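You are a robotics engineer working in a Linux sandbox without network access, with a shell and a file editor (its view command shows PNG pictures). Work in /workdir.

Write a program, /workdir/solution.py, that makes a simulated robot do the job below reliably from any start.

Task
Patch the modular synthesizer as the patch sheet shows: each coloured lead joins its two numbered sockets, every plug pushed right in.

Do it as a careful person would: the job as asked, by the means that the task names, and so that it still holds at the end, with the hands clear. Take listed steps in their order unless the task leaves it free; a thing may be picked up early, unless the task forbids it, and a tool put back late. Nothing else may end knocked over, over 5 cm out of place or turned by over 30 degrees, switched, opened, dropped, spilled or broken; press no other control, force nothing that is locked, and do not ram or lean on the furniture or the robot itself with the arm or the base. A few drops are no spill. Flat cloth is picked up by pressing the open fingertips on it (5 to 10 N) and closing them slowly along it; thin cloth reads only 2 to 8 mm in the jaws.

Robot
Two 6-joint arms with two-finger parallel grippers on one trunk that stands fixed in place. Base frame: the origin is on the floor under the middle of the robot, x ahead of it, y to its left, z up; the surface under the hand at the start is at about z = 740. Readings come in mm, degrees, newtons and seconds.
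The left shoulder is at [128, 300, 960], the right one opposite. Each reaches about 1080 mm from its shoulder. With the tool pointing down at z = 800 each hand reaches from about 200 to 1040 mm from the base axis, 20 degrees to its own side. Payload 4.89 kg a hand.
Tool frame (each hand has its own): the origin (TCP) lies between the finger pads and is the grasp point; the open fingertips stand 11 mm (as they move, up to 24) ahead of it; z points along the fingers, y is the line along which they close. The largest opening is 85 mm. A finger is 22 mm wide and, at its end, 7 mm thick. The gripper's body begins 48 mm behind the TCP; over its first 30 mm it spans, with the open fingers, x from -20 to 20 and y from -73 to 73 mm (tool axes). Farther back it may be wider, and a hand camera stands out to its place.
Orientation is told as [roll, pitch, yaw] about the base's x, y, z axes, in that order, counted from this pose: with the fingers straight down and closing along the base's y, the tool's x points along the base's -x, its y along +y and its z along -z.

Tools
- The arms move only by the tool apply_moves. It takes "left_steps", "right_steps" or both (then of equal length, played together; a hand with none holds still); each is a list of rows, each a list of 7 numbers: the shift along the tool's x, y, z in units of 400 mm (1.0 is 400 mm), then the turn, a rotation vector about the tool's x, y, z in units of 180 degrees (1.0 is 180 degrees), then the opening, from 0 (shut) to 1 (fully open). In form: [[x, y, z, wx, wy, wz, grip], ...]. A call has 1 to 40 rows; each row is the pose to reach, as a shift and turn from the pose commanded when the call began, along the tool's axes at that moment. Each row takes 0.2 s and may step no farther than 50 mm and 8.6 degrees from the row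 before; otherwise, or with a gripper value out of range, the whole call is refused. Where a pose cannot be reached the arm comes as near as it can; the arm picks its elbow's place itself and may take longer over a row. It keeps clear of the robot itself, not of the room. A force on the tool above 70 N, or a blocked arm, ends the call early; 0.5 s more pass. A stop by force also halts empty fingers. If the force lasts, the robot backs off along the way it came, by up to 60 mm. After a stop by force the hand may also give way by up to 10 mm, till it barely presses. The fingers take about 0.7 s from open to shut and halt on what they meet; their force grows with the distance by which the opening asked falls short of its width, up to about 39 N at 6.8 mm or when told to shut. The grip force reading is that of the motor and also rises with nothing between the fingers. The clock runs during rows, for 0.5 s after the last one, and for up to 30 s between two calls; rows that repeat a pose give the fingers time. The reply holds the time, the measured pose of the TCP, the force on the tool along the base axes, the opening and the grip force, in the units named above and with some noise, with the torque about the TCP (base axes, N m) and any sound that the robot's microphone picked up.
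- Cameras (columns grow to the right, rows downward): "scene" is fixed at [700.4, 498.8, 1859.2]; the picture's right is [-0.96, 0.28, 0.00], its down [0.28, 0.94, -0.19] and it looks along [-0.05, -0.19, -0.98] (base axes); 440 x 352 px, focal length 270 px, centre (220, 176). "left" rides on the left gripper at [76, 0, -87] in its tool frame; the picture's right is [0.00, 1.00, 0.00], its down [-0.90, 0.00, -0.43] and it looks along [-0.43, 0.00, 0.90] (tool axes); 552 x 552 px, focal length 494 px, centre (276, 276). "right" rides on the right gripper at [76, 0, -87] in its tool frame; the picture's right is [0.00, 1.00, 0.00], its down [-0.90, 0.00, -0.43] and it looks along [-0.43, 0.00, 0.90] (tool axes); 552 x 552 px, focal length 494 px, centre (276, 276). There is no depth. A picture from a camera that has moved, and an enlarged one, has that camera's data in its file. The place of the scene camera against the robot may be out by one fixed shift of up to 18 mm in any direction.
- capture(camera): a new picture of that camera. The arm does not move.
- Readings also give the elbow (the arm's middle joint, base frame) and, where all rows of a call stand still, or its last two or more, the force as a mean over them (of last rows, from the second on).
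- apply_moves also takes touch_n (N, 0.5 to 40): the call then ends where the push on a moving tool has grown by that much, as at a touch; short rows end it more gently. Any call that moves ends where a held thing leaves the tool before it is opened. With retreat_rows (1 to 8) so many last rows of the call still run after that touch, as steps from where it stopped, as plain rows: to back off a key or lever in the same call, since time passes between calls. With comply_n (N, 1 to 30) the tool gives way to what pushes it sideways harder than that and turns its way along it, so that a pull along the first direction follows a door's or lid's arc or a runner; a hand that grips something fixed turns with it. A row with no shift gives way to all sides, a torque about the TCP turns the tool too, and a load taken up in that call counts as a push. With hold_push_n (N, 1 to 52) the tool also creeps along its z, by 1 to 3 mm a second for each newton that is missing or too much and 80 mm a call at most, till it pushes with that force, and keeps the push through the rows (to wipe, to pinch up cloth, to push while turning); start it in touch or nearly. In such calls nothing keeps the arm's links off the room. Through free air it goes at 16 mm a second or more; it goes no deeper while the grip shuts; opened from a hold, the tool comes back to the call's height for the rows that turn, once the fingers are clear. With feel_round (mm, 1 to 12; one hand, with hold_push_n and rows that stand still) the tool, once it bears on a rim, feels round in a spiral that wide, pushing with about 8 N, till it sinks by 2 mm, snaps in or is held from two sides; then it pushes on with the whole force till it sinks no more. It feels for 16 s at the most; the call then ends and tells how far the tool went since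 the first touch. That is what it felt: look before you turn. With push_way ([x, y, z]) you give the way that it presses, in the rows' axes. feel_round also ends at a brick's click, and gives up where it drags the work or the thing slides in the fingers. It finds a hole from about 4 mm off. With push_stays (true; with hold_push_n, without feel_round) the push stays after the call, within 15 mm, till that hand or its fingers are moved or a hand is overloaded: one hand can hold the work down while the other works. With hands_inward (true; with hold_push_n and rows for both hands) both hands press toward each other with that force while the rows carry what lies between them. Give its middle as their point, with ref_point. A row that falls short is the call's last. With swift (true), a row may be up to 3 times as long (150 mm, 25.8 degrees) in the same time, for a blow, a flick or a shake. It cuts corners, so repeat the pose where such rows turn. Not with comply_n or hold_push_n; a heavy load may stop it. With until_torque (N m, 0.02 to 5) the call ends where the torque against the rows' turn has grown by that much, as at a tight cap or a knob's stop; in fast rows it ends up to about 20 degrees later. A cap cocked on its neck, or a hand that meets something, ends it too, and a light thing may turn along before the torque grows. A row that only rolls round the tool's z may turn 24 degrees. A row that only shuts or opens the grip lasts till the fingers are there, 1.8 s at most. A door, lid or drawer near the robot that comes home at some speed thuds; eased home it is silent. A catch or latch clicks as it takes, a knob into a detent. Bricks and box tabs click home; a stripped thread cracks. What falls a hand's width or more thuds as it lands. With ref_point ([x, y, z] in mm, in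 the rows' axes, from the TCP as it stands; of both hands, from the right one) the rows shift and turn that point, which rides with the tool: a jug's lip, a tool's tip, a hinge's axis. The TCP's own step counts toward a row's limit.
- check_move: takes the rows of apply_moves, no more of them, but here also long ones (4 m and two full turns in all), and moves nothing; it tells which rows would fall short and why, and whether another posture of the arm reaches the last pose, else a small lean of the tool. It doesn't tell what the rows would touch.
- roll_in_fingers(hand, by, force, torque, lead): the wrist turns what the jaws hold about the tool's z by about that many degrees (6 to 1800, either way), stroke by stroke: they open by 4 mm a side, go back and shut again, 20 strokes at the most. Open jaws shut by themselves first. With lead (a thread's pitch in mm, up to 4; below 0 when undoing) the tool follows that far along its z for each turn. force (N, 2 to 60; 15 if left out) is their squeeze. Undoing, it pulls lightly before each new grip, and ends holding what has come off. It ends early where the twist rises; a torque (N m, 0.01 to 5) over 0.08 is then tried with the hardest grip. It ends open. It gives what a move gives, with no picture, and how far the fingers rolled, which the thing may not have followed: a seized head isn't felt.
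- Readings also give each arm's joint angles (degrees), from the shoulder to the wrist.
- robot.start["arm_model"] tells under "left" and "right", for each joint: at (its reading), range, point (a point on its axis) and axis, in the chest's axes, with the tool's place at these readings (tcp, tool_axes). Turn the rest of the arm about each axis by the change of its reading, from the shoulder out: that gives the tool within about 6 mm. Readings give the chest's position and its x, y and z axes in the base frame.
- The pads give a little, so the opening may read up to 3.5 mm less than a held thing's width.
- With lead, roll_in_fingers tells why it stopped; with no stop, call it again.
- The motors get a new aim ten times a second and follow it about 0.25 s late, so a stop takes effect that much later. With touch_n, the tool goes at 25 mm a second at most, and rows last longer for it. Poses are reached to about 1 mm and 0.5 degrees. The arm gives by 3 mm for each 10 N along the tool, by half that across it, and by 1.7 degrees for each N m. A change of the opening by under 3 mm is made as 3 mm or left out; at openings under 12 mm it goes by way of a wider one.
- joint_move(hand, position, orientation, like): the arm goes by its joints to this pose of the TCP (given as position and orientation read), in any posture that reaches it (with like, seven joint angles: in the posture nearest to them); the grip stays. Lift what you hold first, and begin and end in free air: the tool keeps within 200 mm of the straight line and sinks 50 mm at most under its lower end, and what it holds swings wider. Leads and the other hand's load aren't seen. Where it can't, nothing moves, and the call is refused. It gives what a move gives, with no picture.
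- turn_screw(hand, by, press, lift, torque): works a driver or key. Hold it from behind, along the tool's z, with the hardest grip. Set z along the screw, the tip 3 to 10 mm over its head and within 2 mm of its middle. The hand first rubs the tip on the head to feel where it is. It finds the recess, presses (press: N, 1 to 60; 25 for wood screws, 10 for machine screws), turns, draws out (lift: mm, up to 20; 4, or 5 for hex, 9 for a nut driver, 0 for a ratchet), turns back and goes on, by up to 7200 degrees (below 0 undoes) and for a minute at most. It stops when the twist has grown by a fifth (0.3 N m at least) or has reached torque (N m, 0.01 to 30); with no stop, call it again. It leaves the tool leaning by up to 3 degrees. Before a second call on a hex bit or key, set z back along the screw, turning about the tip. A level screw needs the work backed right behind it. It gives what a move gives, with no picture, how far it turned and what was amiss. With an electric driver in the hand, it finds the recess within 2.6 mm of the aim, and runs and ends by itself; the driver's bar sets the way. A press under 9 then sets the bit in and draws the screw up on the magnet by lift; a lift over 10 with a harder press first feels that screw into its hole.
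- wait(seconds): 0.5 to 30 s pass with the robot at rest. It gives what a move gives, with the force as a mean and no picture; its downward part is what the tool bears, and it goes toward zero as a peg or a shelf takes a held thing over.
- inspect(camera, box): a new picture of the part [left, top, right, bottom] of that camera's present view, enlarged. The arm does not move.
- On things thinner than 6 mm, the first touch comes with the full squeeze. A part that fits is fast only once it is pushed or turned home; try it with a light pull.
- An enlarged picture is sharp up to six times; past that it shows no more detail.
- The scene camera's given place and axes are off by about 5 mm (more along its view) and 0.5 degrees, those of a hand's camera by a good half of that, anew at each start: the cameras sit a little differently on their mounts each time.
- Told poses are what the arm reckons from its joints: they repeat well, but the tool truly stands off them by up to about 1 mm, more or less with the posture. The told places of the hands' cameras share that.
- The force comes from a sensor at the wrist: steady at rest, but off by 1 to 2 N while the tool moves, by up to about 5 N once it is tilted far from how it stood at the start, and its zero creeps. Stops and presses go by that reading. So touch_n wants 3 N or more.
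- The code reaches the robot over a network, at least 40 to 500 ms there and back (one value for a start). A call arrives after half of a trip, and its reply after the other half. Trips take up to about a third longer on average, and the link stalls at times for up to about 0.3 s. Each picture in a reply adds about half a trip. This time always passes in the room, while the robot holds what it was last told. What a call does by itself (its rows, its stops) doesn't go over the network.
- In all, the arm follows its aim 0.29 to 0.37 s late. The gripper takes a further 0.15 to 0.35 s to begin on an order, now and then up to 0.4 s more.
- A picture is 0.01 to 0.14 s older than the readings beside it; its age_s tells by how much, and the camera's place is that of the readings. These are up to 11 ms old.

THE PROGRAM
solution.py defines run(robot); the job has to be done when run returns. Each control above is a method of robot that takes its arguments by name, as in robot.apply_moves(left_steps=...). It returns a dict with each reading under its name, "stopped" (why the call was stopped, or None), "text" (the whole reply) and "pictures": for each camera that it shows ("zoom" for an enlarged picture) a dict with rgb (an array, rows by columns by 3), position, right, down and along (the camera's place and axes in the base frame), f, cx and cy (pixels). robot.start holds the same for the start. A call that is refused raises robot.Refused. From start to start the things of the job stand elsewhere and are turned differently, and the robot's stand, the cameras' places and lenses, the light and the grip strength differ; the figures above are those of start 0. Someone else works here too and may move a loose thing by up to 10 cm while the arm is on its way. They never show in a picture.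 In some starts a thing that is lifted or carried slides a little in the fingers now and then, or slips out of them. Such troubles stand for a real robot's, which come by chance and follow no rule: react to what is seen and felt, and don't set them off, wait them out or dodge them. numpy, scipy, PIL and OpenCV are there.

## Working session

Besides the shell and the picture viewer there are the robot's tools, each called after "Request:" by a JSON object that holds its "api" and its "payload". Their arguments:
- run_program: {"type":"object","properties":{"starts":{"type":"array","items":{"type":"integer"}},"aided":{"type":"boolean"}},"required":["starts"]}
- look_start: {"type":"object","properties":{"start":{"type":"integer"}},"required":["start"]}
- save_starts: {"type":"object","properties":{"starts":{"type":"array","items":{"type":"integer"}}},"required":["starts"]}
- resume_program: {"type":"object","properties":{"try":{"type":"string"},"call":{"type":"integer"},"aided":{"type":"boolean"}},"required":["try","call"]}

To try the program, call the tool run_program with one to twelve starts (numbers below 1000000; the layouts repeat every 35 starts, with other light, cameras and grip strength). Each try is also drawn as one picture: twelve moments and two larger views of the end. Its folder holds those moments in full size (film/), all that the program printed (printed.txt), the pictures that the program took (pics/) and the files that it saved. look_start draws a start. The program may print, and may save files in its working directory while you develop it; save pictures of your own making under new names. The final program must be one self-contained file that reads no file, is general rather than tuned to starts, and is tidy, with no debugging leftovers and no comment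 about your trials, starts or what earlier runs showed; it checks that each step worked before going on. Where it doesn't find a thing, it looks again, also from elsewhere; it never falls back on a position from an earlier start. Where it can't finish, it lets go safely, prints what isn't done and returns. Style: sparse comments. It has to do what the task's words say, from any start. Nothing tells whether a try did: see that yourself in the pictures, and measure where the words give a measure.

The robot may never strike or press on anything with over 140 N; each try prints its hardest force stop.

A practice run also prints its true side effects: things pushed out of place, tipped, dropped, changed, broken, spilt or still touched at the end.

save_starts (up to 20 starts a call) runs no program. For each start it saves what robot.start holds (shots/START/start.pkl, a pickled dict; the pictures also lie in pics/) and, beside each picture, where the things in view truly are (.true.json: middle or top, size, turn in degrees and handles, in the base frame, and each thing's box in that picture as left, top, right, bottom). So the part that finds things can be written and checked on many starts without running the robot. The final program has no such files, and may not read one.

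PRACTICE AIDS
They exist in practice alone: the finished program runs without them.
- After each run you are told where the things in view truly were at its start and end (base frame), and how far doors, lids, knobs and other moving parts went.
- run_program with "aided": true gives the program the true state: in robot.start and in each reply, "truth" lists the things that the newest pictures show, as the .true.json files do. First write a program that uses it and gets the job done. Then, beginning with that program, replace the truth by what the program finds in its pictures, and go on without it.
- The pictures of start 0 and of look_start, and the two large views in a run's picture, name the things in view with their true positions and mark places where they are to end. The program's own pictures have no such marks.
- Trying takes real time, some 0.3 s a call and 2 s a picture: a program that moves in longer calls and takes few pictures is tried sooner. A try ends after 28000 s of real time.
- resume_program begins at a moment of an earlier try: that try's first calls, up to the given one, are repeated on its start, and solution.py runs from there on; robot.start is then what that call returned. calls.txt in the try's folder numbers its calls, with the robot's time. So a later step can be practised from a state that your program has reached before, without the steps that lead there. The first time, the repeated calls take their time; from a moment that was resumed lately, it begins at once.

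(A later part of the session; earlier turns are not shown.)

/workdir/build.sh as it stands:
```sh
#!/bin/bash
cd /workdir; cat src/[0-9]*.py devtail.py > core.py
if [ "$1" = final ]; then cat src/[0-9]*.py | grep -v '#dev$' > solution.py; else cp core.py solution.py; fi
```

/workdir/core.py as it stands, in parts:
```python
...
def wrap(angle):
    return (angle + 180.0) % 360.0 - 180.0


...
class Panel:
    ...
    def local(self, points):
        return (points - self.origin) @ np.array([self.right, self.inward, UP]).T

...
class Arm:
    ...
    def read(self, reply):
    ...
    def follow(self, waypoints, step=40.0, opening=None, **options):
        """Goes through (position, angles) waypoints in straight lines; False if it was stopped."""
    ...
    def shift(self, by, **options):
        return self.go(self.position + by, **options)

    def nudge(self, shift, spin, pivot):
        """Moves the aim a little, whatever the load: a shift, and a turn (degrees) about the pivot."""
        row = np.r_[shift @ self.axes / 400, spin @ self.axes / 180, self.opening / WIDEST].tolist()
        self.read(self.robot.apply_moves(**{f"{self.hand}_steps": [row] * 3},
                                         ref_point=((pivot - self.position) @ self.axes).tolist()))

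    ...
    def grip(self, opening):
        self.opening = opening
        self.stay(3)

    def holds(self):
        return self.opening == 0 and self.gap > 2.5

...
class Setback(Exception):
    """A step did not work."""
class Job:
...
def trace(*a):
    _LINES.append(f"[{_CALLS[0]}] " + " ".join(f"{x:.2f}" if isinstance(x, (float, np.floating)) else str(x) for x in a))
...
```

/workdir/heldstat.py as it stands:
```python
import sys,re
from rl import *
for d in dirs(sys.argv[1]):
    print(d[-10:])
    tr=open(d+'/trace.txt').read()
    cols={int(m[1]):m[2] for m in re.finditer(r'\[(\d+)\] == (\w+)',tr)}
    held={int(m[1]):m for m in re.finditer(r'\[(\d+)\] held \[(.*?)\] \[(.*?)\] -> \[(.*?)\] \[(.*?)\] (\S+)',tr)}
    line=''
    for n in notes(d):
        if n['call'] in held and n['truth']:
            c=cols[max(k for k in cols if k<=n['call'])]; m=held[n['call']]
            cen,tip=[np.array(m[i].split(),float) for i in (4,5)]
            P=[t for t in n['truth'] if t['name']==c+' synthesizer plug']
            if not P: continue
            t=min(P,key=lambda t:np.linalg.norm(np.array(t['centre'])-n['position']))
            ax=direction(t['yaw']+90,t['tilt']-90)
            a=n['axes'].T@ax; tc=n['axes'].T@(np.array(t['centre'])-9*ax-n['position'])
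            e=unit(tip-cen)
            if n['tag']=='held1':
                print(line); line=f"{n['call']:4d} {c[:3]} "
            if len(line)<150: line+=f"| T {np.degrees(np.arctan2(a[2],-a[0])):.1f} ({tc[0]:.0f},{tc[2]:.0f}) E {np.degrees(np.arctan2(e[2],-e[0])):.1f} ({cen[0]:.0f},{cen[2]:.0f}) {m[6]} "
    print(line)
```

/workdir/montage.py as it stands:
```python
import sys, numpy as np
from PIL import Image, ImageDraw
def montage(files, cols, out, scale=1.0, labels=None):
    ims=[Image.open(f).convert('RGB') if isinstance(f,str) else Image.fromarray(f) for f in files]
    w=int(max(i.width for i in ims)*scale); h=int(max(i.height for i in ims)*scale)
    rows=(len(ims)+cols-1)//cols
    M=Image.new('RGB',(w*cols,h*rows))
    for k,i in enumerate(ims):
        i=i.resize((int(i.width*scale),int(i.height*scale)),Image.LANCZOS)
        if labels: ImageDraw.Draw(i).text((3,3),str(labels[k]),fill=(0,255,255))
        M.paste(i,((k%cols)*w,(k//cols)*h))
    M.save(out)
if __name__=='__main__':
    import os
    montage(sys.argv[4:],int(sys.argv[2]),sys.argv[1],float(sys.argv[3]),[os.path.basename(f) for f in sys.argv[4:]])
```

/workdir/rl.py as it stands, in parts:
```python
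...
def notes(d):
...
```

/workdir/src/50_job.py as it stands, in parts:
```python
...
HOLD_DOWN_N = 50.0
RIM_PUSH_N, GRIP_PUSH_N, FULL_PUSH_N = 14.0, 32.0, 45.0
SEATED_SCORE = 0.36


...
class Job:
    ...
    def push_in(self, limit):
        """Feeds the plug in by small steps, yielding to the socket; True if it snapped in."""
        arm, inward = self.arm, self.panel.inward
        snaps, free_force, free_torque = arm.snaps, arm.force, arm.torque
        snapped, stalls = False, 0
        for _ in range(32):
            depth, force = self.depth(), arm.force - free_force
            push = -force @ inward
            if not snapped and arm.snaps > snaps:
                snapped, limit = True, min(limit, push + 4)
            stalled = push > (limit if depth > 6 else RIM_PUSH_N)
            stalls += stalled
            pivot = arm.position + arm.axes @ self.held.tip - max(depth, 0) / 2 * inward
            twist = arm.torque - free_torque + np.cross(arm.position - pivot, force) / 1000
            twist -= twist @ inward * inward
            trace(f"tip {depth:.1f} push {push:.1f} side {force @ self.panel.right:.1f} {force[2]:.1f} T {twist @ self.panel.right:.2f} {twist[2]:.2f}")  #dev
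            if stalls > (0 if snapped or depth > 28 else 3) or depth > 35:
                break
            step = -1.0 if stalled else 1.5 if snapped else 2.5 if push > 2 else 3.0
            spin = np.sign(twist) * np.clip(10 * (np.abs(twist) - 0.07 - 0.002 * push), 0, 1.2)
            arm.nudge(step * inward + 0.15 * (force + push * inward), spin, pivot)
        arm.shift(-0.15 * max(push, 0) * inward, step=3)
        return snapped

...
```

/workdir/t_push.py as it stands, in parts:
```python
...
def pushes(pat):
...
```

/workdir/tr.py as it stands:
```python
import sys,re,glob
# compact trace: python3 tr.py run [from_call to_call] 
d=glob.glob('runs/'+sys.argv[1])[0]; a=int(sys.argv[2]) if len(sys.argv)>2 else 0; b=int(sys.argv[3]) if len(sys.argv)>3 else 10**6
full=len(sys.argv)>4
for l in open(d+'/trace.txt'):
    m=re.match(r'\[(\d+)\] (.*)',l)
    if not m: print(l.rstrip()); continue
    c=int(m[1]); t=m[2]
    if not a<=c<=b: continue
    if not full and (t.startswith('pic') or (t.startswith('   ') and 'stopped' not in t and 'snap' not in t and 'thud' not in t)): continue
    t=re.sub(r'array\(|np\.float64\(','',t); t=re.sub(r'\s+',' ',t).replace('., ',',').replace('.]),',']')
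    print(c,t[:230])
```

```bash
cd /workdir && python3 - <<'EOF'
from t_push import *
P=[p for p in pushes('01[0345]*') if p[1][0,1]<0]
for lo,hi in ((-5,4),(4,8),(8,10),(10,12),(12,14),(14,16),(16,18),(18,20)):
    m=[a[(a[:,1]>=lo)&(a[:,1]<hi),2].max(initial=-9) for d,a,s,sn in P]; m=np.sort(m)[::-1]
    print(lo,hi,m[:10],np.median(m[m>-9]))
for d,a,s,sn in P:
    if a[a[:,1]<12,2].max()>7: print(d[-10:],int(a[0,0]),s,sn,'\n',a[:12,1],'\n',a[:12,2],'\n',a[:12,5],'\n',a[:12,8]-a[0,8])
EOF
```

```text
-5 4 [2.3 2.1 1.5 1.1 1.1 1.  1.  1.  0.9 0.9] 0.1
4 8 [3.5 3.  2.8 2.5 2.4 2.3 2.3 2.3 2.2 2.1] 0.4
8 10 [26.8  4.3  4.   3.3  3.2  3.   2.5  2.3  2.1  1.9] 0.1
10 12 [26.5 20.9 19.1 13.9 11.2 10.7 10.5  8.3  7.8  7.8] 0.7
12 14 [28.5 26.  18.2 18.  17.7 16.5 14.7 11.5 11.2 10.7] 4.0
14 16 [22.8 19.  14.3 13.2 12.5 12.5 11.6 10.7 10.6 10.5] 4.6
16 18 [19.  18.7 17.1 16.3 14.4 13.  12.9 12.4 11.9 11.7] 5.1
18 20 [24.5 22.5 22.1 21.7 20.7 20.6 20.4 19.9 19.4 19.1] 7.5
13_start42 283 -0.02 True 
 [-4.7 -1.9  1.5  4.5  7.6  9.5 11.3 11.9 15.3 16.3 18.6 19.2] 
 [ 0.   0.3  0.1  0.4 -0.3  2.3  6.7 11.2  8.3 12.9 13.3 18.5] 
 [ 0.    0.1   0.01  0.07 -0.05  0.    0.02 -0.03  0.17  0.18 -0.03 -0.02] 
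 [ 0.   0.   0.   0.  -0.1 -0.2  0.  -0.4 -0.3  0.1  0.2  0. ]
13_start42 483 -0.48 True 
 [-4.1 -1.1  1.5  4.1  7.4 10.1 11.6 11.7 11.6 12.1 17.  20.5] 
 [ 0.   0.4 -0.1  0.7  1.   2.5  5.2 14.6 20.9 28.5 18.7 15.2] 
 [ 0.    0.03 -0.15 -0.06 -0.18 -0.07 -0.01  0.14  0.17  0.13 -0.02  0.05] 
 [ 0.   0.   0.1 -0.4 -0.6 -1.5 -1.5 -1.7 -2.2 -2.3 -2.2 -1.7]
13_start43 404 0.13 True 
 [-4.1 -1.6  1.4  5.   7.7 10.3 10.7 11.  15.4 18.6 19.7 20.8] 
 [ 0.   0.4  0.7  1.   1.3  0.8 11.  19.1 10.6  9.1 13.8 17. ] 
 [ 0.    0.11  0.19  0.19  0.27  0.17 -0.07  0.15 -0.06 -0.03  0.13 -0.04] 
 [0.  0.  0.  0.8 1.9 3.7 3.9 3.8 4.  4.  3.9 3.7]
13_start52 368 0.08 True 
 [-3.9 -1.1  2.   5.   8.6 10.2 11.3 12.5 13.2 17.1 18.7 20.4] 
 [ 0.  -0.   0.9  1.2  0.7  3.3  7.8 11.5 18.  13.  14.8 18.6] 
 [0.   0.03 0.2  0.22 0.15 0.18 0.09 0.17 0.01 0.   0.03 0.11] 
 [ 0.  -0.1 -0.1  0.7  1.8  2.5  3.   2.8  2.9  3.1  3.1  2.8]
13_start52 505 -0.40 True 
 [-3.9 -0.9  2.2  5.1  8.3 10.4 11.9 11.8 11.8 11.9 19.8 19.8] 
 [ 0.  -0.1 -0.3  0.6 -0.8  0.2  4.2 12.8 20.8 26.5 10.3 18.2] 
 [ 0.   -0.05 -0.11 -0.14 -0.24 -0.18 -0.32 -0.02 -0.01 -0.1  -0.    0.03] 
 [ 0.   0.   0.  -0.4 -0.5 -2.1 -3.  -5.  -5.4 -5.9 -5.3 -5.5]
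15_start55 504 0.29 True 
 [-4.3 -1.4  1.9  4.8  7.5  9.7 11.  13.4 16.  17.2 17.9 18.9] 
 [ 0.   0.   0.4  0.3 -0.3  4.3  7.8  5.7  7.  10.4 17.1 20.6] 
 [ 0.   -0.01  0.03  0.07 -0.08  0.01 -0.   -0.03 -0.07 -0.03 -0.03 -0.02] 
 [ 0.   0.   0.   0.   0.  -0.2 -0.4 -0.5 -0.4 -0.7 -0.8 -1.2]
15_start57 442 None None 
 [-3.8 -0.7  1.9  4.5  8.2  9.3  9.2  9.2  9.1 14.8 14.9 18.7] 
 [ 0.  -0.6 -0.6 -0.5 -1.2  4.  13.8 19.9 26.8 18.2 22.8 22.1] 
 [ 0.   -0.19 -0.23 -0.36 -0.28  0.03 -0.01  0.02  0.14  0.05  0.03  0.01] 
 [ 0.   0.  -1.1 -2.5 -4.1 -5.7 -6.1 -6.6 -7.1 -6.7 -7.1 -7.1]
15_start57 522 0.02 True 
 [-4.3 -1.3  1.8  4.6  7.5 10.2 11.  14.4 16.2 17.4 20.1 23.5] 
 [ 0.   0.4  0.1  0.4  1.7  2.2  8.3  8.4  8.4 11.6 11.2  9.8] 
 [ 0.    0.    0.02  0.04  0.09 -0.    0.03 -0.09 -0.15 -0.14 -0.15  0.08] 
 [ 0.   0.   0.   0.   0.  -0.1 -0.3 -0.2 -0.2 -0.6 -0.7 -1. ]
15_start59 40 -0.37 True 
 [-4.5 -1.5  1.9  4.1  7.2 10.2 11.9 11.8 12.  12.2 20.5 21.3] 
 [ 0.  -0.6 -1.   1.9  0.1  0.2  5.4 10.5 19.4 26.   7.6 11.5] 
 [ 0.   -0.07 -0.2  -0.17 -0.03 -0.09 -0.04  0.08  0.03  0.16 -0.05 -0.1 ] 
 [ 0.   0.   0.  -1.1 -1.8 -1.8 -1.8 -2.1 -2.4 -2.8 -2.2 -2.3]
15_start59 243 -0.49 True 
 [-3.9 -1.7  2.   4.8  7.2 10.  11.3 14.3 16.6 18.1 18.7 19.3] 
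 [ 0.   0.6  0.5  0.5  0.6  2.5  7.2  6.   6.   9.5 14.4 18.5] 
 [ 0.    0.05  0.04  0.05  0.01  0.02 -0.03  0.05  0.01  0.06  0.1   0.06] 
 [ 0.   0.   0.   0.   0.  -0.1 -0.2 -0.3 -0.2 -0.5 -0.6 -0.8]
15_start62 42 -0.17 True 
 [-4.2 -1.5  2.   4.9  7.6 10.6 11.9 11.9 12.2 19.9 21.1 21.6] 
 [ 0.  -0.4 -0.4 -0.5 -1.7  0.9  6.4 13.9 17.7  4.8  8.6 14.5] 
 [ 0.   -0.12 -0.11 -0.2  -0.25 -0.04 -0.04  0.02  0.   -0.13 -0.2  -0.05] 
 [ 0.   0.  -0.4 -0.4 -1.7 -3.3 -3.5 -3.9 -4.2 -3.5 -3.7 -5. ]
15_start64 305 6.63 False 
 [-4.5 -1.3  1.8  5.2  7.5 10.2 10.2 12.6 14.4 17.  19.3 20.2] 
 [ 0.   0.7  0.4 -0.2  0.8  3.3 10.7 10.2 10.5 11.7 12.3 16.2] 
 [ 0.    0.22  0.16 -0.03  0.16  0.06  0.07 -0.02 -0.2  -0.18 -0.12  0.02] 
 [0.  0.  1.2 1.7 1.8 2.3 2.1 2.  2.  1.  0.5 0.3]
15_start64 362 0.04 True 
 [-4.3 -0.4  2.   4.9  8.2 10.3 11.6 13.1 15.6 17.5 18.4 19.2] 
 [ 0.   1.1  1.1  1.2  1.1  3.1  7.6  8.9  9.3  9.8 15.3 20.4] 
 [ 0.    0.1   0.19  0.2   0.09  0.06  0.12 -0.03  0.12 -0.03 -0.1   0.03] 
 [0.  0.  0.  1.2 2.  1.9 1.7 1.9 1.8 1.7 1.5 1.3]
```

```bash
cd /workdir && python3 - <<'EOF'
s=open('src/50_job.py').read()
a=s.index('        snaps, free_force, free_torque'); b=s.index('        arm.shift(-0.15 * max(push, 0)')
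s=s[:a]+'''        snaps, unloaded = arm.snaps, [(arm.force, arm.torque)]
        snapped, stalls = False, 0
        for _ in range(32):
            force, torque = (arm.force, arm.torque) - np.mean(unloaded, 0)
            depth, push = self.depth(), -force @ inward
            if 0 < depth < 8 and push < 2:
                unloaded.append((arm.force, arm.torque))
            if push < SLIDING_N:
                deepest = min(depth + 14, 35)
            if not snapped and arm.snaps > snaps:
                snapped, limit = True, min(limit, push + 4)
            stalled = push > (limit if depth > 6 else RIM_PUSH_N)
            stalls += stalled
            pivot = arm.position + arm.axes @ self.held.tip - max(depth, 0) / 2 * inward
            twist = torque + np.cross(arm.position - pivot, force) / 1000
            twist -= twist @ inward * inward
            trace(f"tip {depth:.1f} push {push:.1f} side {force @ self.panel.right:.1f} {force[2]:.1f} T {twist @ self.panel.right:.2f} {twist[2]:.2f}")  #dev
            if stalls > (0 if snapped or depth > 28 else 3) or depth > deepest or not arm.holds():
                break
            step = -1.0 if stalled else 1.5 if snapped else 2.5 if push > 2 else 3.0
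            spin = (push > 5) * np.sign(twist) * np.clip(10 * (np.abs(twist) - 0.09 - 0.002 * push), 0, 1.2)
            arm.nudge(step * inward + 0.15 * (force + push * inward), spin, pivot)
'''+s[b:]
s=s.replace('''RIM_PUSH_N, GRIP_PUSH_N, FULL_PUSH_N = 14.0, 32.0, 45.0
''','''RIM_PUSH_N, GRIP_PUSH_N, FULL_PUSH_N = 14.0, 32.0, 45.0
SLIDING_N = 16.0  # Above this push a plug may slide in the fingers.
''')
open('src/50_job.py','w').write(s)
EOF
./build.sh; python3 tr.py 015_start64 322 345 | cut -c1-100; grep -hE "\] final " runs/015_start*/trace.txt | awk '{print $3, $5}' | sort -k2 -n | head -5
```

```text
322 tip 34.1 push 19.3 side 0.5 4.5 T -0.15 -0.03
323 tip 34.1 push 28.0 side 0.7 3.2 T 0.01 -0.10
324 tip 34.2 push 35.1 side 0.9 2.0 T 0.16 -0.11
328 track [ 0.2 -0.2 0.1] 0.93
328 seated 6.63 0.85 False
331 tip 23.4 push 0.0 side 0.0 0.0 T 0.00 0.00
332 tip 23.5 push 8.4 side -0.2 0.1 T 0.09 0.02
333 tip 24.1 push 14.5 side 1.8 0.8 T 0.02 0.08
334 tip 27.2 push 12.3 side -0.3 0.3 T -0.13 -0.03
335  l 649.10 [765.6 297.1 804.2] [-44.8 7.4 -0.1] F [-8.8 7.3 0. ] gap 8.40 snap
335 tip 29.6 push 12.9 side 1.7 -0.8 T 0.03 0.08
336 tip 29.7 push 14.5 side 1.0 -0.5 T 0.02 0.06
337 tip 29.8 push 20.9 side 0.9 0.5 T -0.00 0.05
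341 track [-0.1 -0. -0.1] 0.93
341 seated 0.16 0.84 True
345 plugs blue [([235,-92] -44, 0.75)]
345 == blue 11 0
345 grasp (0, 25, 0)
13 0.41
13 0.41
13 0.49
14 0.52
10 0.59
```

```bash
cd /workdir && sed -i 's/deepest = min(depth + 14, 35)/deepest = min(depth + 14, 33)/' src/50_job.py && ./build.sh && python3 heldstat.py '01[45]_*' | python3 -c "
import sys,re
for l in sys.stdin:
    T=[[float(x) for x in m] for m in re.findall(r'T (\S+) \((\S+),(\S+)\)',l)]
    if not T:
        if l.strip(): s=l.strip()
        continue
    a=[t[0] for t in T]; x=[t[1] for t in T]; z=[t[2] for t in T]
    if max(a)-min(a)>1.5 or max(x)-min(x)>1.5 or max(z)-min(z)>1.5: print(s,l.strip())
"
cat > exp9.py <<'EOF'

import random as _random
_carry = Job.carry
def _slippy(self, waypoints):
    arm = self.arm
    if not hasattr(self, "rng"): self.rng = _random.Random(int(abs(self.mount).sum() * 1e6))
    if self.rng.random() < 0.13 and self.depth() < -12:
        k, f = self.rng.randrange(len(waypoints)), self.rng.random()
        a = waypoints[k - 1] if k else (arm.position, arm.angles)
        b = waypoints[k]
        turnby = wrap(np.array(b[1]) - np.array(a[1]))
        arm.follow(waypoints[:k] + [(a[0] + f * (b[0] - a[0]), np.array(a[1]) + f * turnby)], step=20)
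        trace("SLIP at", self.panel.local(arm.position))
        arm.grip(21.0); arm.grip(0.0)
        if not arm.holds(): raise Setback("the plug was lost on the way")
    _carry(self, waypoints)
Job.carry = _slippy
EOF
cat core.py exp9.py > solution.py
```

```text
14_start54 158 gre | T 24.7 (1,21) E 24.8 (-0,24) 0.81 | T 24.8 (1,21) E 24.1 (-1,24) 0.85 | T 22.2 (1,21) E 22.4 (-0,23) 0.76
15_start56 238 red | T 25.2 (3,21) E 24.3 (0,24) 0.81 | T 25.4 (2,21) E 24.4 (1,24) 0.83 | T 25.4 (1,21) E 24.8 (1,23) 0.79
15_start59 193 red | T 24.6 (3,21) E 23.6 (0,25) 0.86 | T 24.9 (3,23) E 24.2 (1,26) 0.85 | T 24.4 (3,23) E 23.8 (1,26) 0.76
15_start60 158 gre | T 26.3 (2,22) E 21.3 (-2,27) 0.77 | T 25.6 (2,21) E 25.3 (2,22) 0.82 | T 25.1 (2,20) E 25.5 (2,22) 0.76
15_start60 400 pur | T 24.9 (-2,23) E 25.0 (-2,25) 0.72 | T 20.3 (-2,24) E 20.7 (-2,25) 0.80 | T 19.9 (-2,24) E 20.1 (-3,26) 0.74
15_start60 440 whi | T 24.8 (-0,22) E 24.8 (1,21) 0.56 | T 25.0 (-1,21) E 23.8 (-2,24) 0.68 | T 23.0 (0,24) E 23.3 (-0,25) 0.68
15_start64 213 red | T 25.4 (2,21) E 24.5 (0,25) 0.88 | T 25.3 (2,22) E 24.3 (-0,25) 0.86 | T 21.6 (1,22) E 20.9 (0,25) 0.78
15_start65 114 gre | T 25.1 (1,21) E 24.3 (1,23) 0.83 | T 24.4 (2,23) E 23.6 (0,27) 0.79 | T 24.4 (2,23) E 23.2 (0,27) 0.73
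15_start65 401 pur | T 24.9 (1,21) E 24.0 (-0,25) 0.72 | T 23.8 (1,23) E 23.3 (1,26) 0.75 | T 23.4 (1,23) E 23.3 (0,26) 0.71
15_start66 117 gre | T 24.9 (1,21) E 24.3 (-0,23) 0.80 | T 23.5 (2,23) E 22.5 (0,26) 0.82 | T 23.6 (2,23) E 23.1 (0,26) 0.80
```

Request:
{"api": "run_program", "payload": {"starts": [67,68,69,70,71,72], "aided": true}}

```text
start 67: the program ran to its end; ended at 1167 s after 663 calls; force stops 0; side effects: none; picture: runs/016_start67/film.png
truly, at the start (base frame, mm): blue synthesizer lead middle [468.0, 249.0, 749.0]; blue synthesizer plug middle [578.0, 175.0, 753.0], turned -133.0 degrees; blue synthesizer plug middle [550.0, 145.0, 753.0], turned -133.0 degrees; red synthesizer lead middle [899.0, 659.0, 749.0]; red synthesizer plug middle [1006.0, 581.0, 753.0], turned -135.0 degrees; red synthesizer plug middle [977.0, 552.0, 753.0], turned -135.0 degrees; purple synthesizer lead middle [412.0, 190.0, 749.0]; purple synthesizer plug middle [522.0, 115.0, 753.0], turned -133.0 degrees; purple synthesizer plug middle [494.0, 86.0, 753.0], turned -133.0 degrees; green synthesizer lead middle [841.0, 601.0, 749.0]; green synthesizer plug middle [948.0, 523.0, 753.0], turned -135.0 degrees; green synthesizer plug middle [919.0, 495.0, 753.0], turned -135.0 degrees; white synthesizer lead middle [356.0, 130.0, 749.0]; white synthesizer plug middle [466.0, 55.0, 753.0], turned -133.0 degrees; white synthesizer plug middle [438.0, 26.0, 753.0], turned -133.0 degrees; yellow synthesizer lead middle [783.0, 543.0, 749.0]
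truly, at the end (base frame, mm): blue synthesizer lead middle [629.0, 281.0, 765.0]; blue synthesizer plug middle [759.0, 233.0, 788.0], turned -135.0 degrees; blue synthesizer plug middle [678.0, 152.0, 788.0], turned -135.0 degrees; red synthesizer lead middle [800.0, 405.0, 772.0]; red synthesizer plug middle [947.0, 421.0, 788.0], turned 45.0 degrees; red synthesizer plug middle [786.0, 260.0, 788.0], turned 45.0 degrees; purple synthesizer lead middle [590.0, 244.0, 765.0]; purple synthesizer plug middle [705.0, 179.0, 788.0], turned -135.0 degrees; purple synthesizer plug middle [652.0, 125.0, 788.0], turned -135.0 degrees; green synthesizer lead middle [738.0, 367.0, 775.0]; green synthesizer plug middle [732.0, 206.0, 788.0], turned -135.0 degrees; green synthesizer plug middle [893.0, 367.0, 788.0], turned 45.0 degrees; white synthesizer lead middle [524.0, 179.0, 768.0]; white synthesizer plug middle [625.0, 98.0, 788.0], turned -135.0 degrees; white synthesizer plug middle [598.0, 71.0, 788.0], turned -135.0 degrees; yellow synthesizer lead middle [749.0, 402.0, 763.0]
All plugs are home.

start 68: the program ran to its end; ended at 1139 s after 632 calls; force stops 0; side effects: none; picture: runs/016_start68/film.png
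truly, at the start (base frame, mm): blue synthesizer lead middle [465.0, 239.0, 749.0]; blue synthesizer plug middle [578.0, 170.0, 753.0], turned -130.0 degrees; blue synthesizer plug middle [551.0, 139.0, 753.0], turned -130.0 degrees; red synthesizer lead middle [890.0, 670.0, 749.0]; red synthesizer plug middle [1000.0, 597.0, 753.0], turned -132.0 degrees; red synthesizer plug middle [973.0, 567.0, 753.0], turned -132.0 degrees; purple synthesizer lead middle [412.0, 177.0, 749.0]; purple synthesizer plug middle [524.0, 108.0, 753.0], turned -130.0 degrees; purple synthesizer plug middle [498.0, 77.0, 753.0], turned -130.0 degrees; green synthesizer lead middle [835.0, 609.0, 749.0]; green synthesizer plug middle [945.0, 536.0, 753.0], turned -132.0 degrees; green synthesizer plug middle [918.0, 506.0, 753.0], turned -132.0 degrees; white synthesizer lead middle [359.0, 115.0, 749.0]; white synthesizer plug middle [471.0, 45.0, 753.0], turned -130.0 degrees; white synthesizer plug middle [445.0, 14.0, 753.0], turned -130.0 degrees; yellow synthesizer lead middle [780.0, 548.0, 749.0]
truly, at the end (base frame, mm): blue synthesizer lead middle [631.0, 283.0, 765.0]; blue synthesizer plug middle [759.0, 233.0, 788.0], turned -135.0 degrees; blue synthesizer plug middle [678.0, 152.0, 788.0], turned -135.0 degrees; red synthesizer lead middle [784.0, 419.0, 768.0]; red synthesizer plug middle [947.0, 421.0, 788.0], turned -135.0 degrees; red synthesizer plug middle [786.0, 259.0, 788.0], turned -135.0 degrees; purple synthesizer lead middle [590.0, 244.0, 765.0]; purple synthesizer plug middle [705.0, 179.0, 788.0], turned -135.0 degrees; purple synthesizer plug middle [652.0, 125.0, 788.0], turned -135.0 degrees; green synthesizer lead middle [731.0, 367.0, 768.0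]; green synthesizer plug middle [893.0, 367.0, 788.0], turned -135.0 degrees; green synthesizer plug middle [732.0, 206.0, 788.0], turned -135.0 degrees; white synthesizer lead middle [524.0, 179.0, 768.0]; white synthesizer plug middle [625.0, 98.0, 788.0], turned -135.0 degrees; white synthesizer plug middle [598.0, 71.0, 788.0], turned -135.0 degrees; yellow synthesizer lead middle [748.0, 401.0, 763.0]
All plugs are home.

start 69: the program ran to its end; ended at 1051 s after 622 calls; force stops 0; side effects: none; picture: runs/016_start69/film.png
truly, at the start (base frame, mm): blue synthesizer lead middle [484.0, 237.0, 749.0]; blue synthesizer plug middle [588.0, 155.0, 753.0], turned -137.0 degrees; blue synthesizer plug middle [558.0, 127.0, 753.0], turned -137.0 degrees; red synthesizer lead middle [899.0, 659.0, 749.0]; red synthesizer plug middle [1006.0, 581.0, 753.0], turned -135.0 degrees; red synthesizer plug middle [977.0, 552.0, 753.0], turned -135.0 degrees; purple synthesizer lead middle [424.0, 181.0, 749.0]; purple synthesizer plug middle [527.0, 99.0, 753.0], turned -137.0 degrees; purple synthesizer plug middle [497.0, 72.0, 753.0], turned -137.0 degrees; green synthesizer lead middle [841.0, 601.0, 749.0]; green synthesizer plug middle [948.0, 523.0, 753.0], turned -135.0 degrees; green synthesizer plug middle [919.0, 495.0, 753.0], turned -135.0 degrees; white synthesizer lead middle [364.0, 126.0, 749.0]; white synthesizer plug middle [467.0, 44.0, 753.0], turned -137.0 degrees; white synthesizer plug middle [437.0, 16.0, 753.0], turned -137.0 degrees; yellow synthesizer lead middle [783.0, 543.0, 749.0]
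truly, at the end (base frame, mm): blue synthesizer lead middle [631.0, 284.0, 765.0]; blue synthesizer plug middle [759.0, 233.0, 788.0], turned -135.0 degrees; blue synthesizer plug middle [678.0, 153.0, 788.0], turned -135.0 degrees; red synthesizer lead middle [785.0, 420.0, 769.0]; red synthesizer plug middle [947.0, 421.0, 788.0], turned -135.0 degrees; red synthesizer plug middle [786.0, 260.0, 788.0], turned -135.0 degrees; purple synthesizer lead middle [590.0, 244.0, 765.0]; purple synthesizer plug middle [705.0, 179.0, 788.0], turned -135.0 degrees; purple synthesizer plug middle [652.0, 125.0, 788.0], turned -135.0 degrees; green synthesizer lead middle [731.0, 367.0, 768.0]; green synthesizer plug middle [893.0, 367.0, 788.0], turned -135.0 degrees; green synthesizer plug middle [732.0, 206.0, 788.0], turned -135.0 degrees; white synthesizer lead middle [524.0, 179.0, 768.0]; white synthesizer plug middle [625.0, 98.0, 788.0], turned -135.0 degrees; white synthesizer plug middle [598.0, 71.0, 788.0], turned -135.0 degrees; yellow synthesizer lead middle [749.0, 401.0, 763.0]
All plugs are home.

start 70: the program ran to its end; ended at 1732 s after 923 calls; force stops 0; side effects: none; picture: runs/016_start70/film.png
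truly, at the start (base frame, mm): blue synthesizer lead middle [516.0, 213.0, 749.0]; blue synthesizer plug middle [623.0, 135.0, 753.0], turned -135.0 degrees; blue synthesizer plug middle [594.0, 106.0, 753.0], turned -135.0 degrees; red synthesizer lead middle [935.0, 624.0, 749.0]; red synthesizer plug middle [1041.0, 546.0, 753.0], turned -135.0 degrees; red synthesizer plug middle [1012.0, 517.0, 753.0], turned -135.0 degrees; purple synthesizer lead middle [458.0, 155.0, 749.0]; purple synthesizer plug middle [565.0, 77.0, 753.0], turned -135.0 degrees; purple synthesizer plug middle [536.0, 48.0, 753.0], turned -135.0 degrees; green synthesizer lead middle [877.0, 566.0, 749.0]; green synthesizer plug middle [983.0, 488.0, 753.0], turned -135.0 degrees; green synthesizer plug middle [954.0, 459.0, 753.0], turned -135.0 degrees; white synthesizer lead middle [400.0, 97.0, 749.0]; white synthesizer plug middle [507.0, 19.0, 753.0], turned -135.0 degrees; white synthesizer plug middle [478.0, -10.0, 753.0], turned -135.0 degrees; yellow synthesizer lead middle [819.0, 508.0, 749.0]
truly, at the end (base frame, mm): blue synthesizer lead middle [668.0, 248.0, 764.0]; blue synthesizer plug middle [795.0, 197.0, 788.0], turned -135.0 degrees; blue synthesizer plug middle [714.0, 117.0, 788.0], turned -135.0 degrees; red synthesizer lead middle [816.0, 381.0, 772.0]; red synthesizer plug middle [983.0, 385.0, 788.0], turned -135.0 degrees; red synthesizer plug middle [822.0, 224.0, 788.0], turned -135.0 degrees; purple synthesizer lead middle [627.0, 209.0, 765.0]; purple synthesizer plug middle [741.0, 143.0, 788.0], turned -135.0 degrees; purple synthesizer plug middle [687.0, 90.0, 788.0], turned -135.0 degrees; green synthesizer lead middle [783.0, 320.0, 776.0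]; green synthesizer plug middle [768.0, 170.0, 788.0], turned -135.0 degrees; green synthesizer plug middle [929.0, 331.0, 788.0], turned -135.0 degrees; white synthesizer lead middle [560.0, 143.0, 768.0]; white synthesizer plug middle [660.0, 63.0, 788.0], turned -135.0 degrees; white synthesizer plug middle [633.0, 36.0, 788.0], turned -135.0 degrees; yellow synthesizer lead middle [786.0, 367.0, 760.0]
All plugs are home.

start 71: the program ran to its end; ended at 1036 s after 615 calls; force stops 0; side effects: none; picture: runs/016_start71/film.png
truly, at the start (base frame, mm): blue synthesizer lead middle [453.0, 228.0, 749.0]; blue synthesizer plug middle [565.0, 156.0, 753.0], turned -132.0 degrees; blue synthesizer plug middle [537.0, 126.0, 753.0], turned -132.0 degrees; red synthesizer lead middle [882.0, 671.0, 749.0]; red synthesizer plug middle [985.0, 589.0, 753.0], turned -137.0 degrees; red synthesizer plug middle [955.0, 561.0, 753.0], turned -137.0 degrees; purple synthesizer lead middle [399.0, 166.0, 749.0]; purple synthesizer plug middle [510.0, 95.0, 753.0], turned -132.0 degrees; purple synthesizer plug middle [483.0, 65.0, 753.0], turned -132.0 degrees; green synthesizer lead middle [822.0, 616.0, 749.0]; green synthesizer plug middle [925.0, 533.0, 753.0], turned -137.0 degrees; green synthesizer plug middle [895.0, 506.0, 753.0], turned -137.0 degrees; white synthesizer lead middle [344.0, 105.0, 749.0]; white synthesizer plug middle [455.0, 34.0, 753.0], turned -132.0 degrees; white synthesizer plug middle [428.0, 3.0, 753.0], turned -132.0 degrees; yellow synthesizer lead middle [761.0, 560.0, 749.0]
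truly, at the end (base frame, mm): blue synthesizer lead middle [631.0, 282.0, 765.0]; blue synthesizer plug middle [759.0, 232.0, 788.0], turned -135.0 degrees; blue synthesizer plug middle [678.0, 152.0, 788.0], turned -135.0 degrees; red synthesizer lead middle [783.0, 419.0, 769.0]; red synthesizer plug middle [947.0, 421.0, 788.0], turned -135.0 degrees; red synthesizer plug middle [786.0, 259.0, 788.0], turned -135.0 degrees; purple synthesizer lead middle [589.0, 243.0, 765.0]; purple synthesizer plug middle [705.0, 179.0, 788.0], turned -135.0 degrees; purple synthesizer plug middle [652.0, 125.0, 788.0], turned -135.0 degrees; green synthesizer lead middle [749.0, 352.0, 770.0]; green synthesizer plug middle [732.0, 206.0, 788.0], turned -135.0 degrees; green synthesizer plug middle [893.0, 367.0, 788.0], turned -135.0 degrees; white synthesizer lead middle [522.0, 177.0, 768.0]; white synthesizer plug middle [625.0, 98.0, 788.0], turned -135.0 degrees; white synthesizer plug middle [598.0, 71.0, 788.0], turned -135.0 degrees; yellow synthesizer lead middle [752.0, 405.0, 763.0]
All plugs are home.

start 72: the program ran to its end; ended at 1436 s after 781 calls; force stops 1, the hardest at 70 N; side effects: none; picture: runs/016_start72/film.png
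truly, at the start (base frame, mm): blue synthesizer lead middle [499.0, 227.0, 749.0]; blue synthesizer plug middle [605.0, 149.0, 753.0], turned -135.0 degrees; blue synthesizer plug middle [576.0, 120.0, 753.0], turned -135.0 degrees; red synthesizer lead middle [932.0, 637.0, 749.0]; red synthesizer plug middle [1036.0, 555.0, 753.0], turned -137.0 degrees; red synthesizer plug middle [1006.0, 528.0, 753.0], turned -137.0 degrees; purple synthesizer lead middle [440.0, 170.0, 749.0]; purple synthesizer plug middle [547.0, 91.0, 753.0], turned -135.0 degrees; purple synthesizer plug middle [517.0, 62.0, 753.0], turned -135.0 degrees; green synthesizer lead middle [872.0, 581.0, 749.0]; green synthesizer plug middle [976.0, 499.0, 753.0], turned -137.0 degrees; green synthesizer plug middle [946.0, 472.0, 753.0], turned -137.0 degrees; white synthesizer lead middle [382.0, 112.0, 749.0]; white synthesizer plug middle [488.0, 33.0, 753.0], turned -135.0 degrees; white synthesizer plug middle [459.0, 5.0, 753.0], turned -135.0 degrees; yellow synthesizer lead middle [812.0, 525.0, 749.0]
truly, at the end (base frame, mm): blue synthesizer lead middle [675.0, 241.0, 766.0]; blue synthesizer plug middle [805.0, 190.0, 788.0], turned -136.0 degrees; blue synthesizer plug middle [722.0, 111.0, 788.0], turned -137.0 degrees; red synthesizer lead middle [836.0, 377.0, 769.0]; red synthesizer plug middle [998.0, 373.0, 788.0], turned -136.0 degrees; red synthesizer plug middle [833.0, 216.0, 788.0], turned -137.0 degrees; purple synthesizer lead middle [636.0, 205.0, 765.0]; purple synthesizer plug middle [750.0, 137.0, 788.0], turned -136.0 degrees; purple synthesizer plug middle [695.0, 85.0, 788.0], turned -137.0 degrees; green synthesizer lead middle [783.0, 318.0, 762.0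]; green synthesizer plug middle [943.0, 320.0, 788.0], turned -136.0 degrees; green synthesizer plug middle [777.0, 163.0, 788.0], turned -137.0 degrees; white synthesizer lead middle [578.0, 140.0, 765.0]; white synthesizer plug middle [640.0, 33.0, 788.0], turned -137.0 degrees; white synthesizer plug middle [667.0, 59.0, 788.0], turned -136.0 degrees; yellow synthesizer lead middle [798.0, 358.0, 762.0]
All plugs are home.
```

```bash
cd /workdir; for d in runs/016_*; do echo $d; grep -E "SLIP|setback|passed its limit|\] miss|\] grasp|blocked" $d/trace.txt | grep -v "(0, 25, 0)" | cut -c1-110 | tr -s ' ' | grep -v "lost on the way" | paste -sd';' ; done
```

```text
runs/016_start67
[40] SLIP at [-56.8 -97.4 59.7];[98] SLIP at [-227.1 -89.9 52.1];[151] SLIP at [-279.2 -96.8 21.5];[247] SLIP at [-361.3 -97.6 18.8];[268] SLIP at [-18.9 -97.7 83.5];[454] SLIP at [ 95.8 -74.1 21.3];[519] SLIP at [170.6 -64. 22. ];[526] grasp (0, 25, 6);[616] SLIP at [373.5 -97.1 -10.9]
runs/016_start68
[74] SLIP at [-235.7 -97.6 7.8];[95] SLIP at [-133.1 -98. 89.6];[283] SLIP at [-246.7 -72.1 20.2];[380] SLIP at [220.9 -98.2 40.7];[401] SLIP at [133.3 -97.5 80.6];[496] SLIP at [299.7 -89.8 6.7]
runs/016_start69
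[117] SLIP at [-279.6 -97.2 29.9];[133] SLIP at [ 41.5 -94.8 93. ];[154] SLIP at [-169.9 -97. 60.1];[375] SLIP at [134.6 -95.9 93.4];[550] SLIP at [350.5 -93.7 64.6];[564] SLIP at [358.2 -75.8 14.8]
runs/016_start70
[122] SLIP at [ 56.8 -87.2 21.3];[137] SLIP at [ 54.9 -76.4 18.3];[203] SLIP at [-127.1 -104.2 71.7];[220] setback the plug sits badly in the fingers;[242] setback the plug sits badly in the fingers;[250] setback the plug lies where the fingers cannot get at it;[255] setback the plug lies where the fingers cannot get at it;[540] SLIP at [208.6 -96.4 47.9];[656] grasp (0, 25, 6);[660] setback the plug does not show from close by;[663] grasp (7, 25, 6);[667] setback the plug does not show from close by;[687] SLIP at [ 56.7 -99.8 75.3];[702] SLIP at [ 51.1 -92. 1. ];[723] SLIP at [ 57.2 -100.3 84.9];[740] SLIP at [ 55. -99.6 83.9];[756] SLIP at [ 46.9 -94. 55.2];[772] SLIP at [ 53.5 -101.5 88. ];[803] SLIP at [ 57.1 -102.8 70.9];[819] setback the plug sits badly in the fingers;[840] SLIP at [ 56.8 -101.2 36.8];[864] SLIP at [ 57.4 -81.6 19.9]
runs/016_start71
[35] SLIP at [-189.6 -125.8 41. ];[92] SLIP at [-222.1 -114.4 32.2];[154] SLIP at [ 57.2 -66.9 21.7];[557] SLIP at [392.1 -88.8 3.2]
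runs/016_start72
[156] SLIP at [-199.4 -118.1 71.8];[177] SLIP at [-171.3 -99.7 78.5];[199] SLIP at [-171. -100.4 91.4];[206] grasp (0, 25, -6);[216] SLIP at [-161.1 -85.3 60. ];[369] SLIP at [ 19.1 -92. 20.5];[393] SLIP at [ 18.9 -88.7 14.4];[425] miss;[449] l 834.40 [792. 201.4 800.8] [-44.9 47.8 -0.1] F [-4.1 0. 3.5] gap 6.40 stopped in row 3 (right ;[453] setback the plug did not stay in its socket;[457] grasp (0, 45, -6);[459] setback the plug is not where it was;[474] SLIP at [ 221. -122.8 -7.6];[486] SLIP at [ 19.3 -57.2 22.5];[493] grasp (-7, 25, 0);[513] setback the plug was lost at the socket;[558] grasp (7, 35, 0);[682] SLIP at [ 356.4 -130.1 6.2]
```

```bash
cd /workdir && python3 tr.py 016_start72 394 460 | grep -v "changed by as much" | cut -c1-140
```

```text
395 setback the plug was lost on the way
400 plugs blue [([ 13,-76] 18, 0.74), ([ 221,-107] -41, 0.6)]
400 == blue 8 2
400 grasp (0, 25, 0)
402 plugs blue [([ 14,-78] 16, 0.84)]
404 lying [ 12.6 -73.8 -37.5] -29.20 -9.28 0.74
406 short -0.06
409 held [ 1.5 -0. 22.6] [-37.3 -0. 49.2] -> [ 5.4 0.1 16.4] [-30.4 -0.3 46.8] 0.69
411 held [ 5.4 0.1 16.4] [-30.4 -0.3 46.8] -> [ 7.5 0.3 13.4] [-27.9 0.2 44.4] 0.69
411 track [-0.3 -0.1 0. ] 0.88
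411 brace 149.00 22 30
414 braced [-0.7 -0.2 -0.7] [-11.3 -6.1 49.5]
416 held [ 7.5 0.3 13.4] [-27.9 0.2 44.4] -> [ 8.1 -0.2 13.3] [-27.5 -0.2 43.8] 0.71
417 tip -4.6 push 0.0 side 0.0 0.0 T 0.00 0.00
418 tip -2.3 push 2.0 side 0.1 1.2 T -0.02 -0.07
419 tip -1.8 push 11.8 side 2.6 2.0 T -0.04 -0.02
420 tip -1.4 push 17.6 side 1.9 2.0 T -0.08 -0.06
421 tip -1.4 push 14.5 side 0.1 0.8 T -0.03 -0.14
422 tip -1.4 push 11.7 side 0.6 0.9 T -0.08 -0.08
423 tip -1.2 push 18.2 side 1.4 1.5 T -0.04 -0.08
424 tip -1.2 push 14.6 side 0.2 0.8 T -0.05 -0.07
425 miss
429 held [ 8.1 -0.2 13.3] [-27.5 -0.2 43.8] -> [11.4 0.1 7.7] [-20.3 0.4 42.5] 0.70
429 hole [ 0.3 0. -0. ]
430 tip -14.7 push 0.0 side 0.0 0.0 T 0.00 0.00
431 tip -10.0 push -4.0 side 0.6 0.1 T -0.03 0.18
432 tip -8.1 push 0.4 side 0.1 -2.2 T 0.10 0.05
433 tip -4.4 push -3.2 side 0.5 0.2 T -0.03 0.09
434 tip -2.4 push 0.7 side 0.7 -3.1 T 0.10 0.08
435 tip 2.8 push -7.6 side -0.4 -2.2 T 0.07 0.07
436 tip 6.7 push -6.0 side 0.2 -2.0 T 0.11 0.04
437 tip 9.1 push -2.1 side -0.3 -2.3 T 0.03 -0.02
438 tip 11.3 push 0.1 side -0.5 -5.2 T 0.10 -0.03
439 tip 21.1 push -16.5 side 0.0 7.6 T -0.18 -0.02
440 tip 21.1 push -6.5 side 1.2 6.2 T -0.15 -0.04
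441 tip 21.1 push 0.1 side 2.2 4.4 T -0.05 -0.02
442 tip 21.1 push 7.8 side 1.0 4.7 T -0.02 -0.06
443 tip 21.0 push 14.3 side 1.8 3.7 T 0.04 -0.05
444 tip 20.9 push 23.3 side 2.2 4.3 T 0.08 -0.08
445 tip 23.8 push 21.4 side -0.2 4.0 T 0.10 -0.12
446 tip 26.2 push 21.8 side -0.1 4.9 T 0.18 -0.12
447 tip 28.6 push 22.8 side -0.2 2.0 T 0.30 -0.08
448 tip 30.6 push 23.3 side 0.2 1.3 T 0.23 -0.12
449  l 834.40 [792. 201.4 800.8] [-44.9 47.8 -0.1] F [-4.1 0. 3.5] gap 6.40 stopped in row 3 (right hand): the force on the tool passed its 
449 tip 33.9 push -22.1 side 1.8 11.0 T -0.20 0.08
453 track [-1.8 13.2 -1.4] 0.93
453 seated 0.73 0.28 False
453 setback the plug did not stay in its socket
457 plugs blue [([ 19,-35] 3, 0.58)]
457 == blue 11 3
457 grasp (0, 45, -6)
459 plugs blue []
459 setback the plug is not where it was
```

```bash
cd /workdir && python3 - <<'EOF'
from rl import *
from montage import montage
N=[n for n in notes('016_start72') if 402<=n['call']<=460]
montage([n['file'] for n in N],4,'view/m.png',0.55,[f"{n['call']} {n['tag']}" for n in N])
EOF
python3 tr.py 016_start72 416 432 full | grep " l " | cut -c1-130
```

```text
417  l 790.30 [760.6 230.7 801.2] [-45.2 40.7 -0.2] F [-1.5 1. -1.7] gap 14.70 
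418  l 791.70 [762. 228.9 801.3] [-45.2 40.7 -0.2] F [-3. 2.3 -0.5] gap 14.70 
419  l 793.10 [762.7 228.7 801.7] [-45.4 40.4 -0.4] F [-11.7 7.5 0.3] gap 14.70 
420  l 794.60 [763. 228.3 802. ] [-45.3 40.1 -0.3] F [-15.3 12.1 0.3] gap 14.70 
421  l 796.00 [762.9 228.2 802. ] [-45.2 40.1 -0.2] F [-11.8 11.2 -0.9] gap 14.70 
422  l 797.40 [762.9 228.2 802. ] [-45.2 40.1 -0.2] F [-10.2 8.8 -0.8] gap 14.70 
423  l 798.80 [763.1 228.1 802.3] [-45.3 40. -0.3] F [-15.4 12.9 -0.2] gap 14.70 
424  l 800.20 [763.1 228.1 802.3] [-45.3 40. -0.3] F [-12. 11.2 -0.9] gap 14.70 
425  l 801.50 [763. 228.1 802.2] [-45.2 40.2 -0.2] F [-6. 7.1 -1.4] gap 14.70 
427  l 803.50 [755.5 235.1 802.8] [-45.3 40.9 -0.2] F [-1.2 -0.8 0.4] gap 14.70 
428  l 804.90 [735.2 255.1 801.1] [-45.3 40.5 0. ] F [-1.1 -0.4 0.4] gap 14.70 
430  l 807.50 [756.7 234.4 796.6] [-45. 46.3 -0.2] F [-22.6 20.9 -5.7] gap 14.70 
431  l 808.90 [760. 231. 796.8] [-45. 46.5 -0.2] F [-20.2 17.7 -5.6] gap 14.70 
432  l 810.30 [761.5 229.8 796.8] [-45. 46.2 -0.3] F [-22.9 21.1 -7.9] gap 14.70 
```

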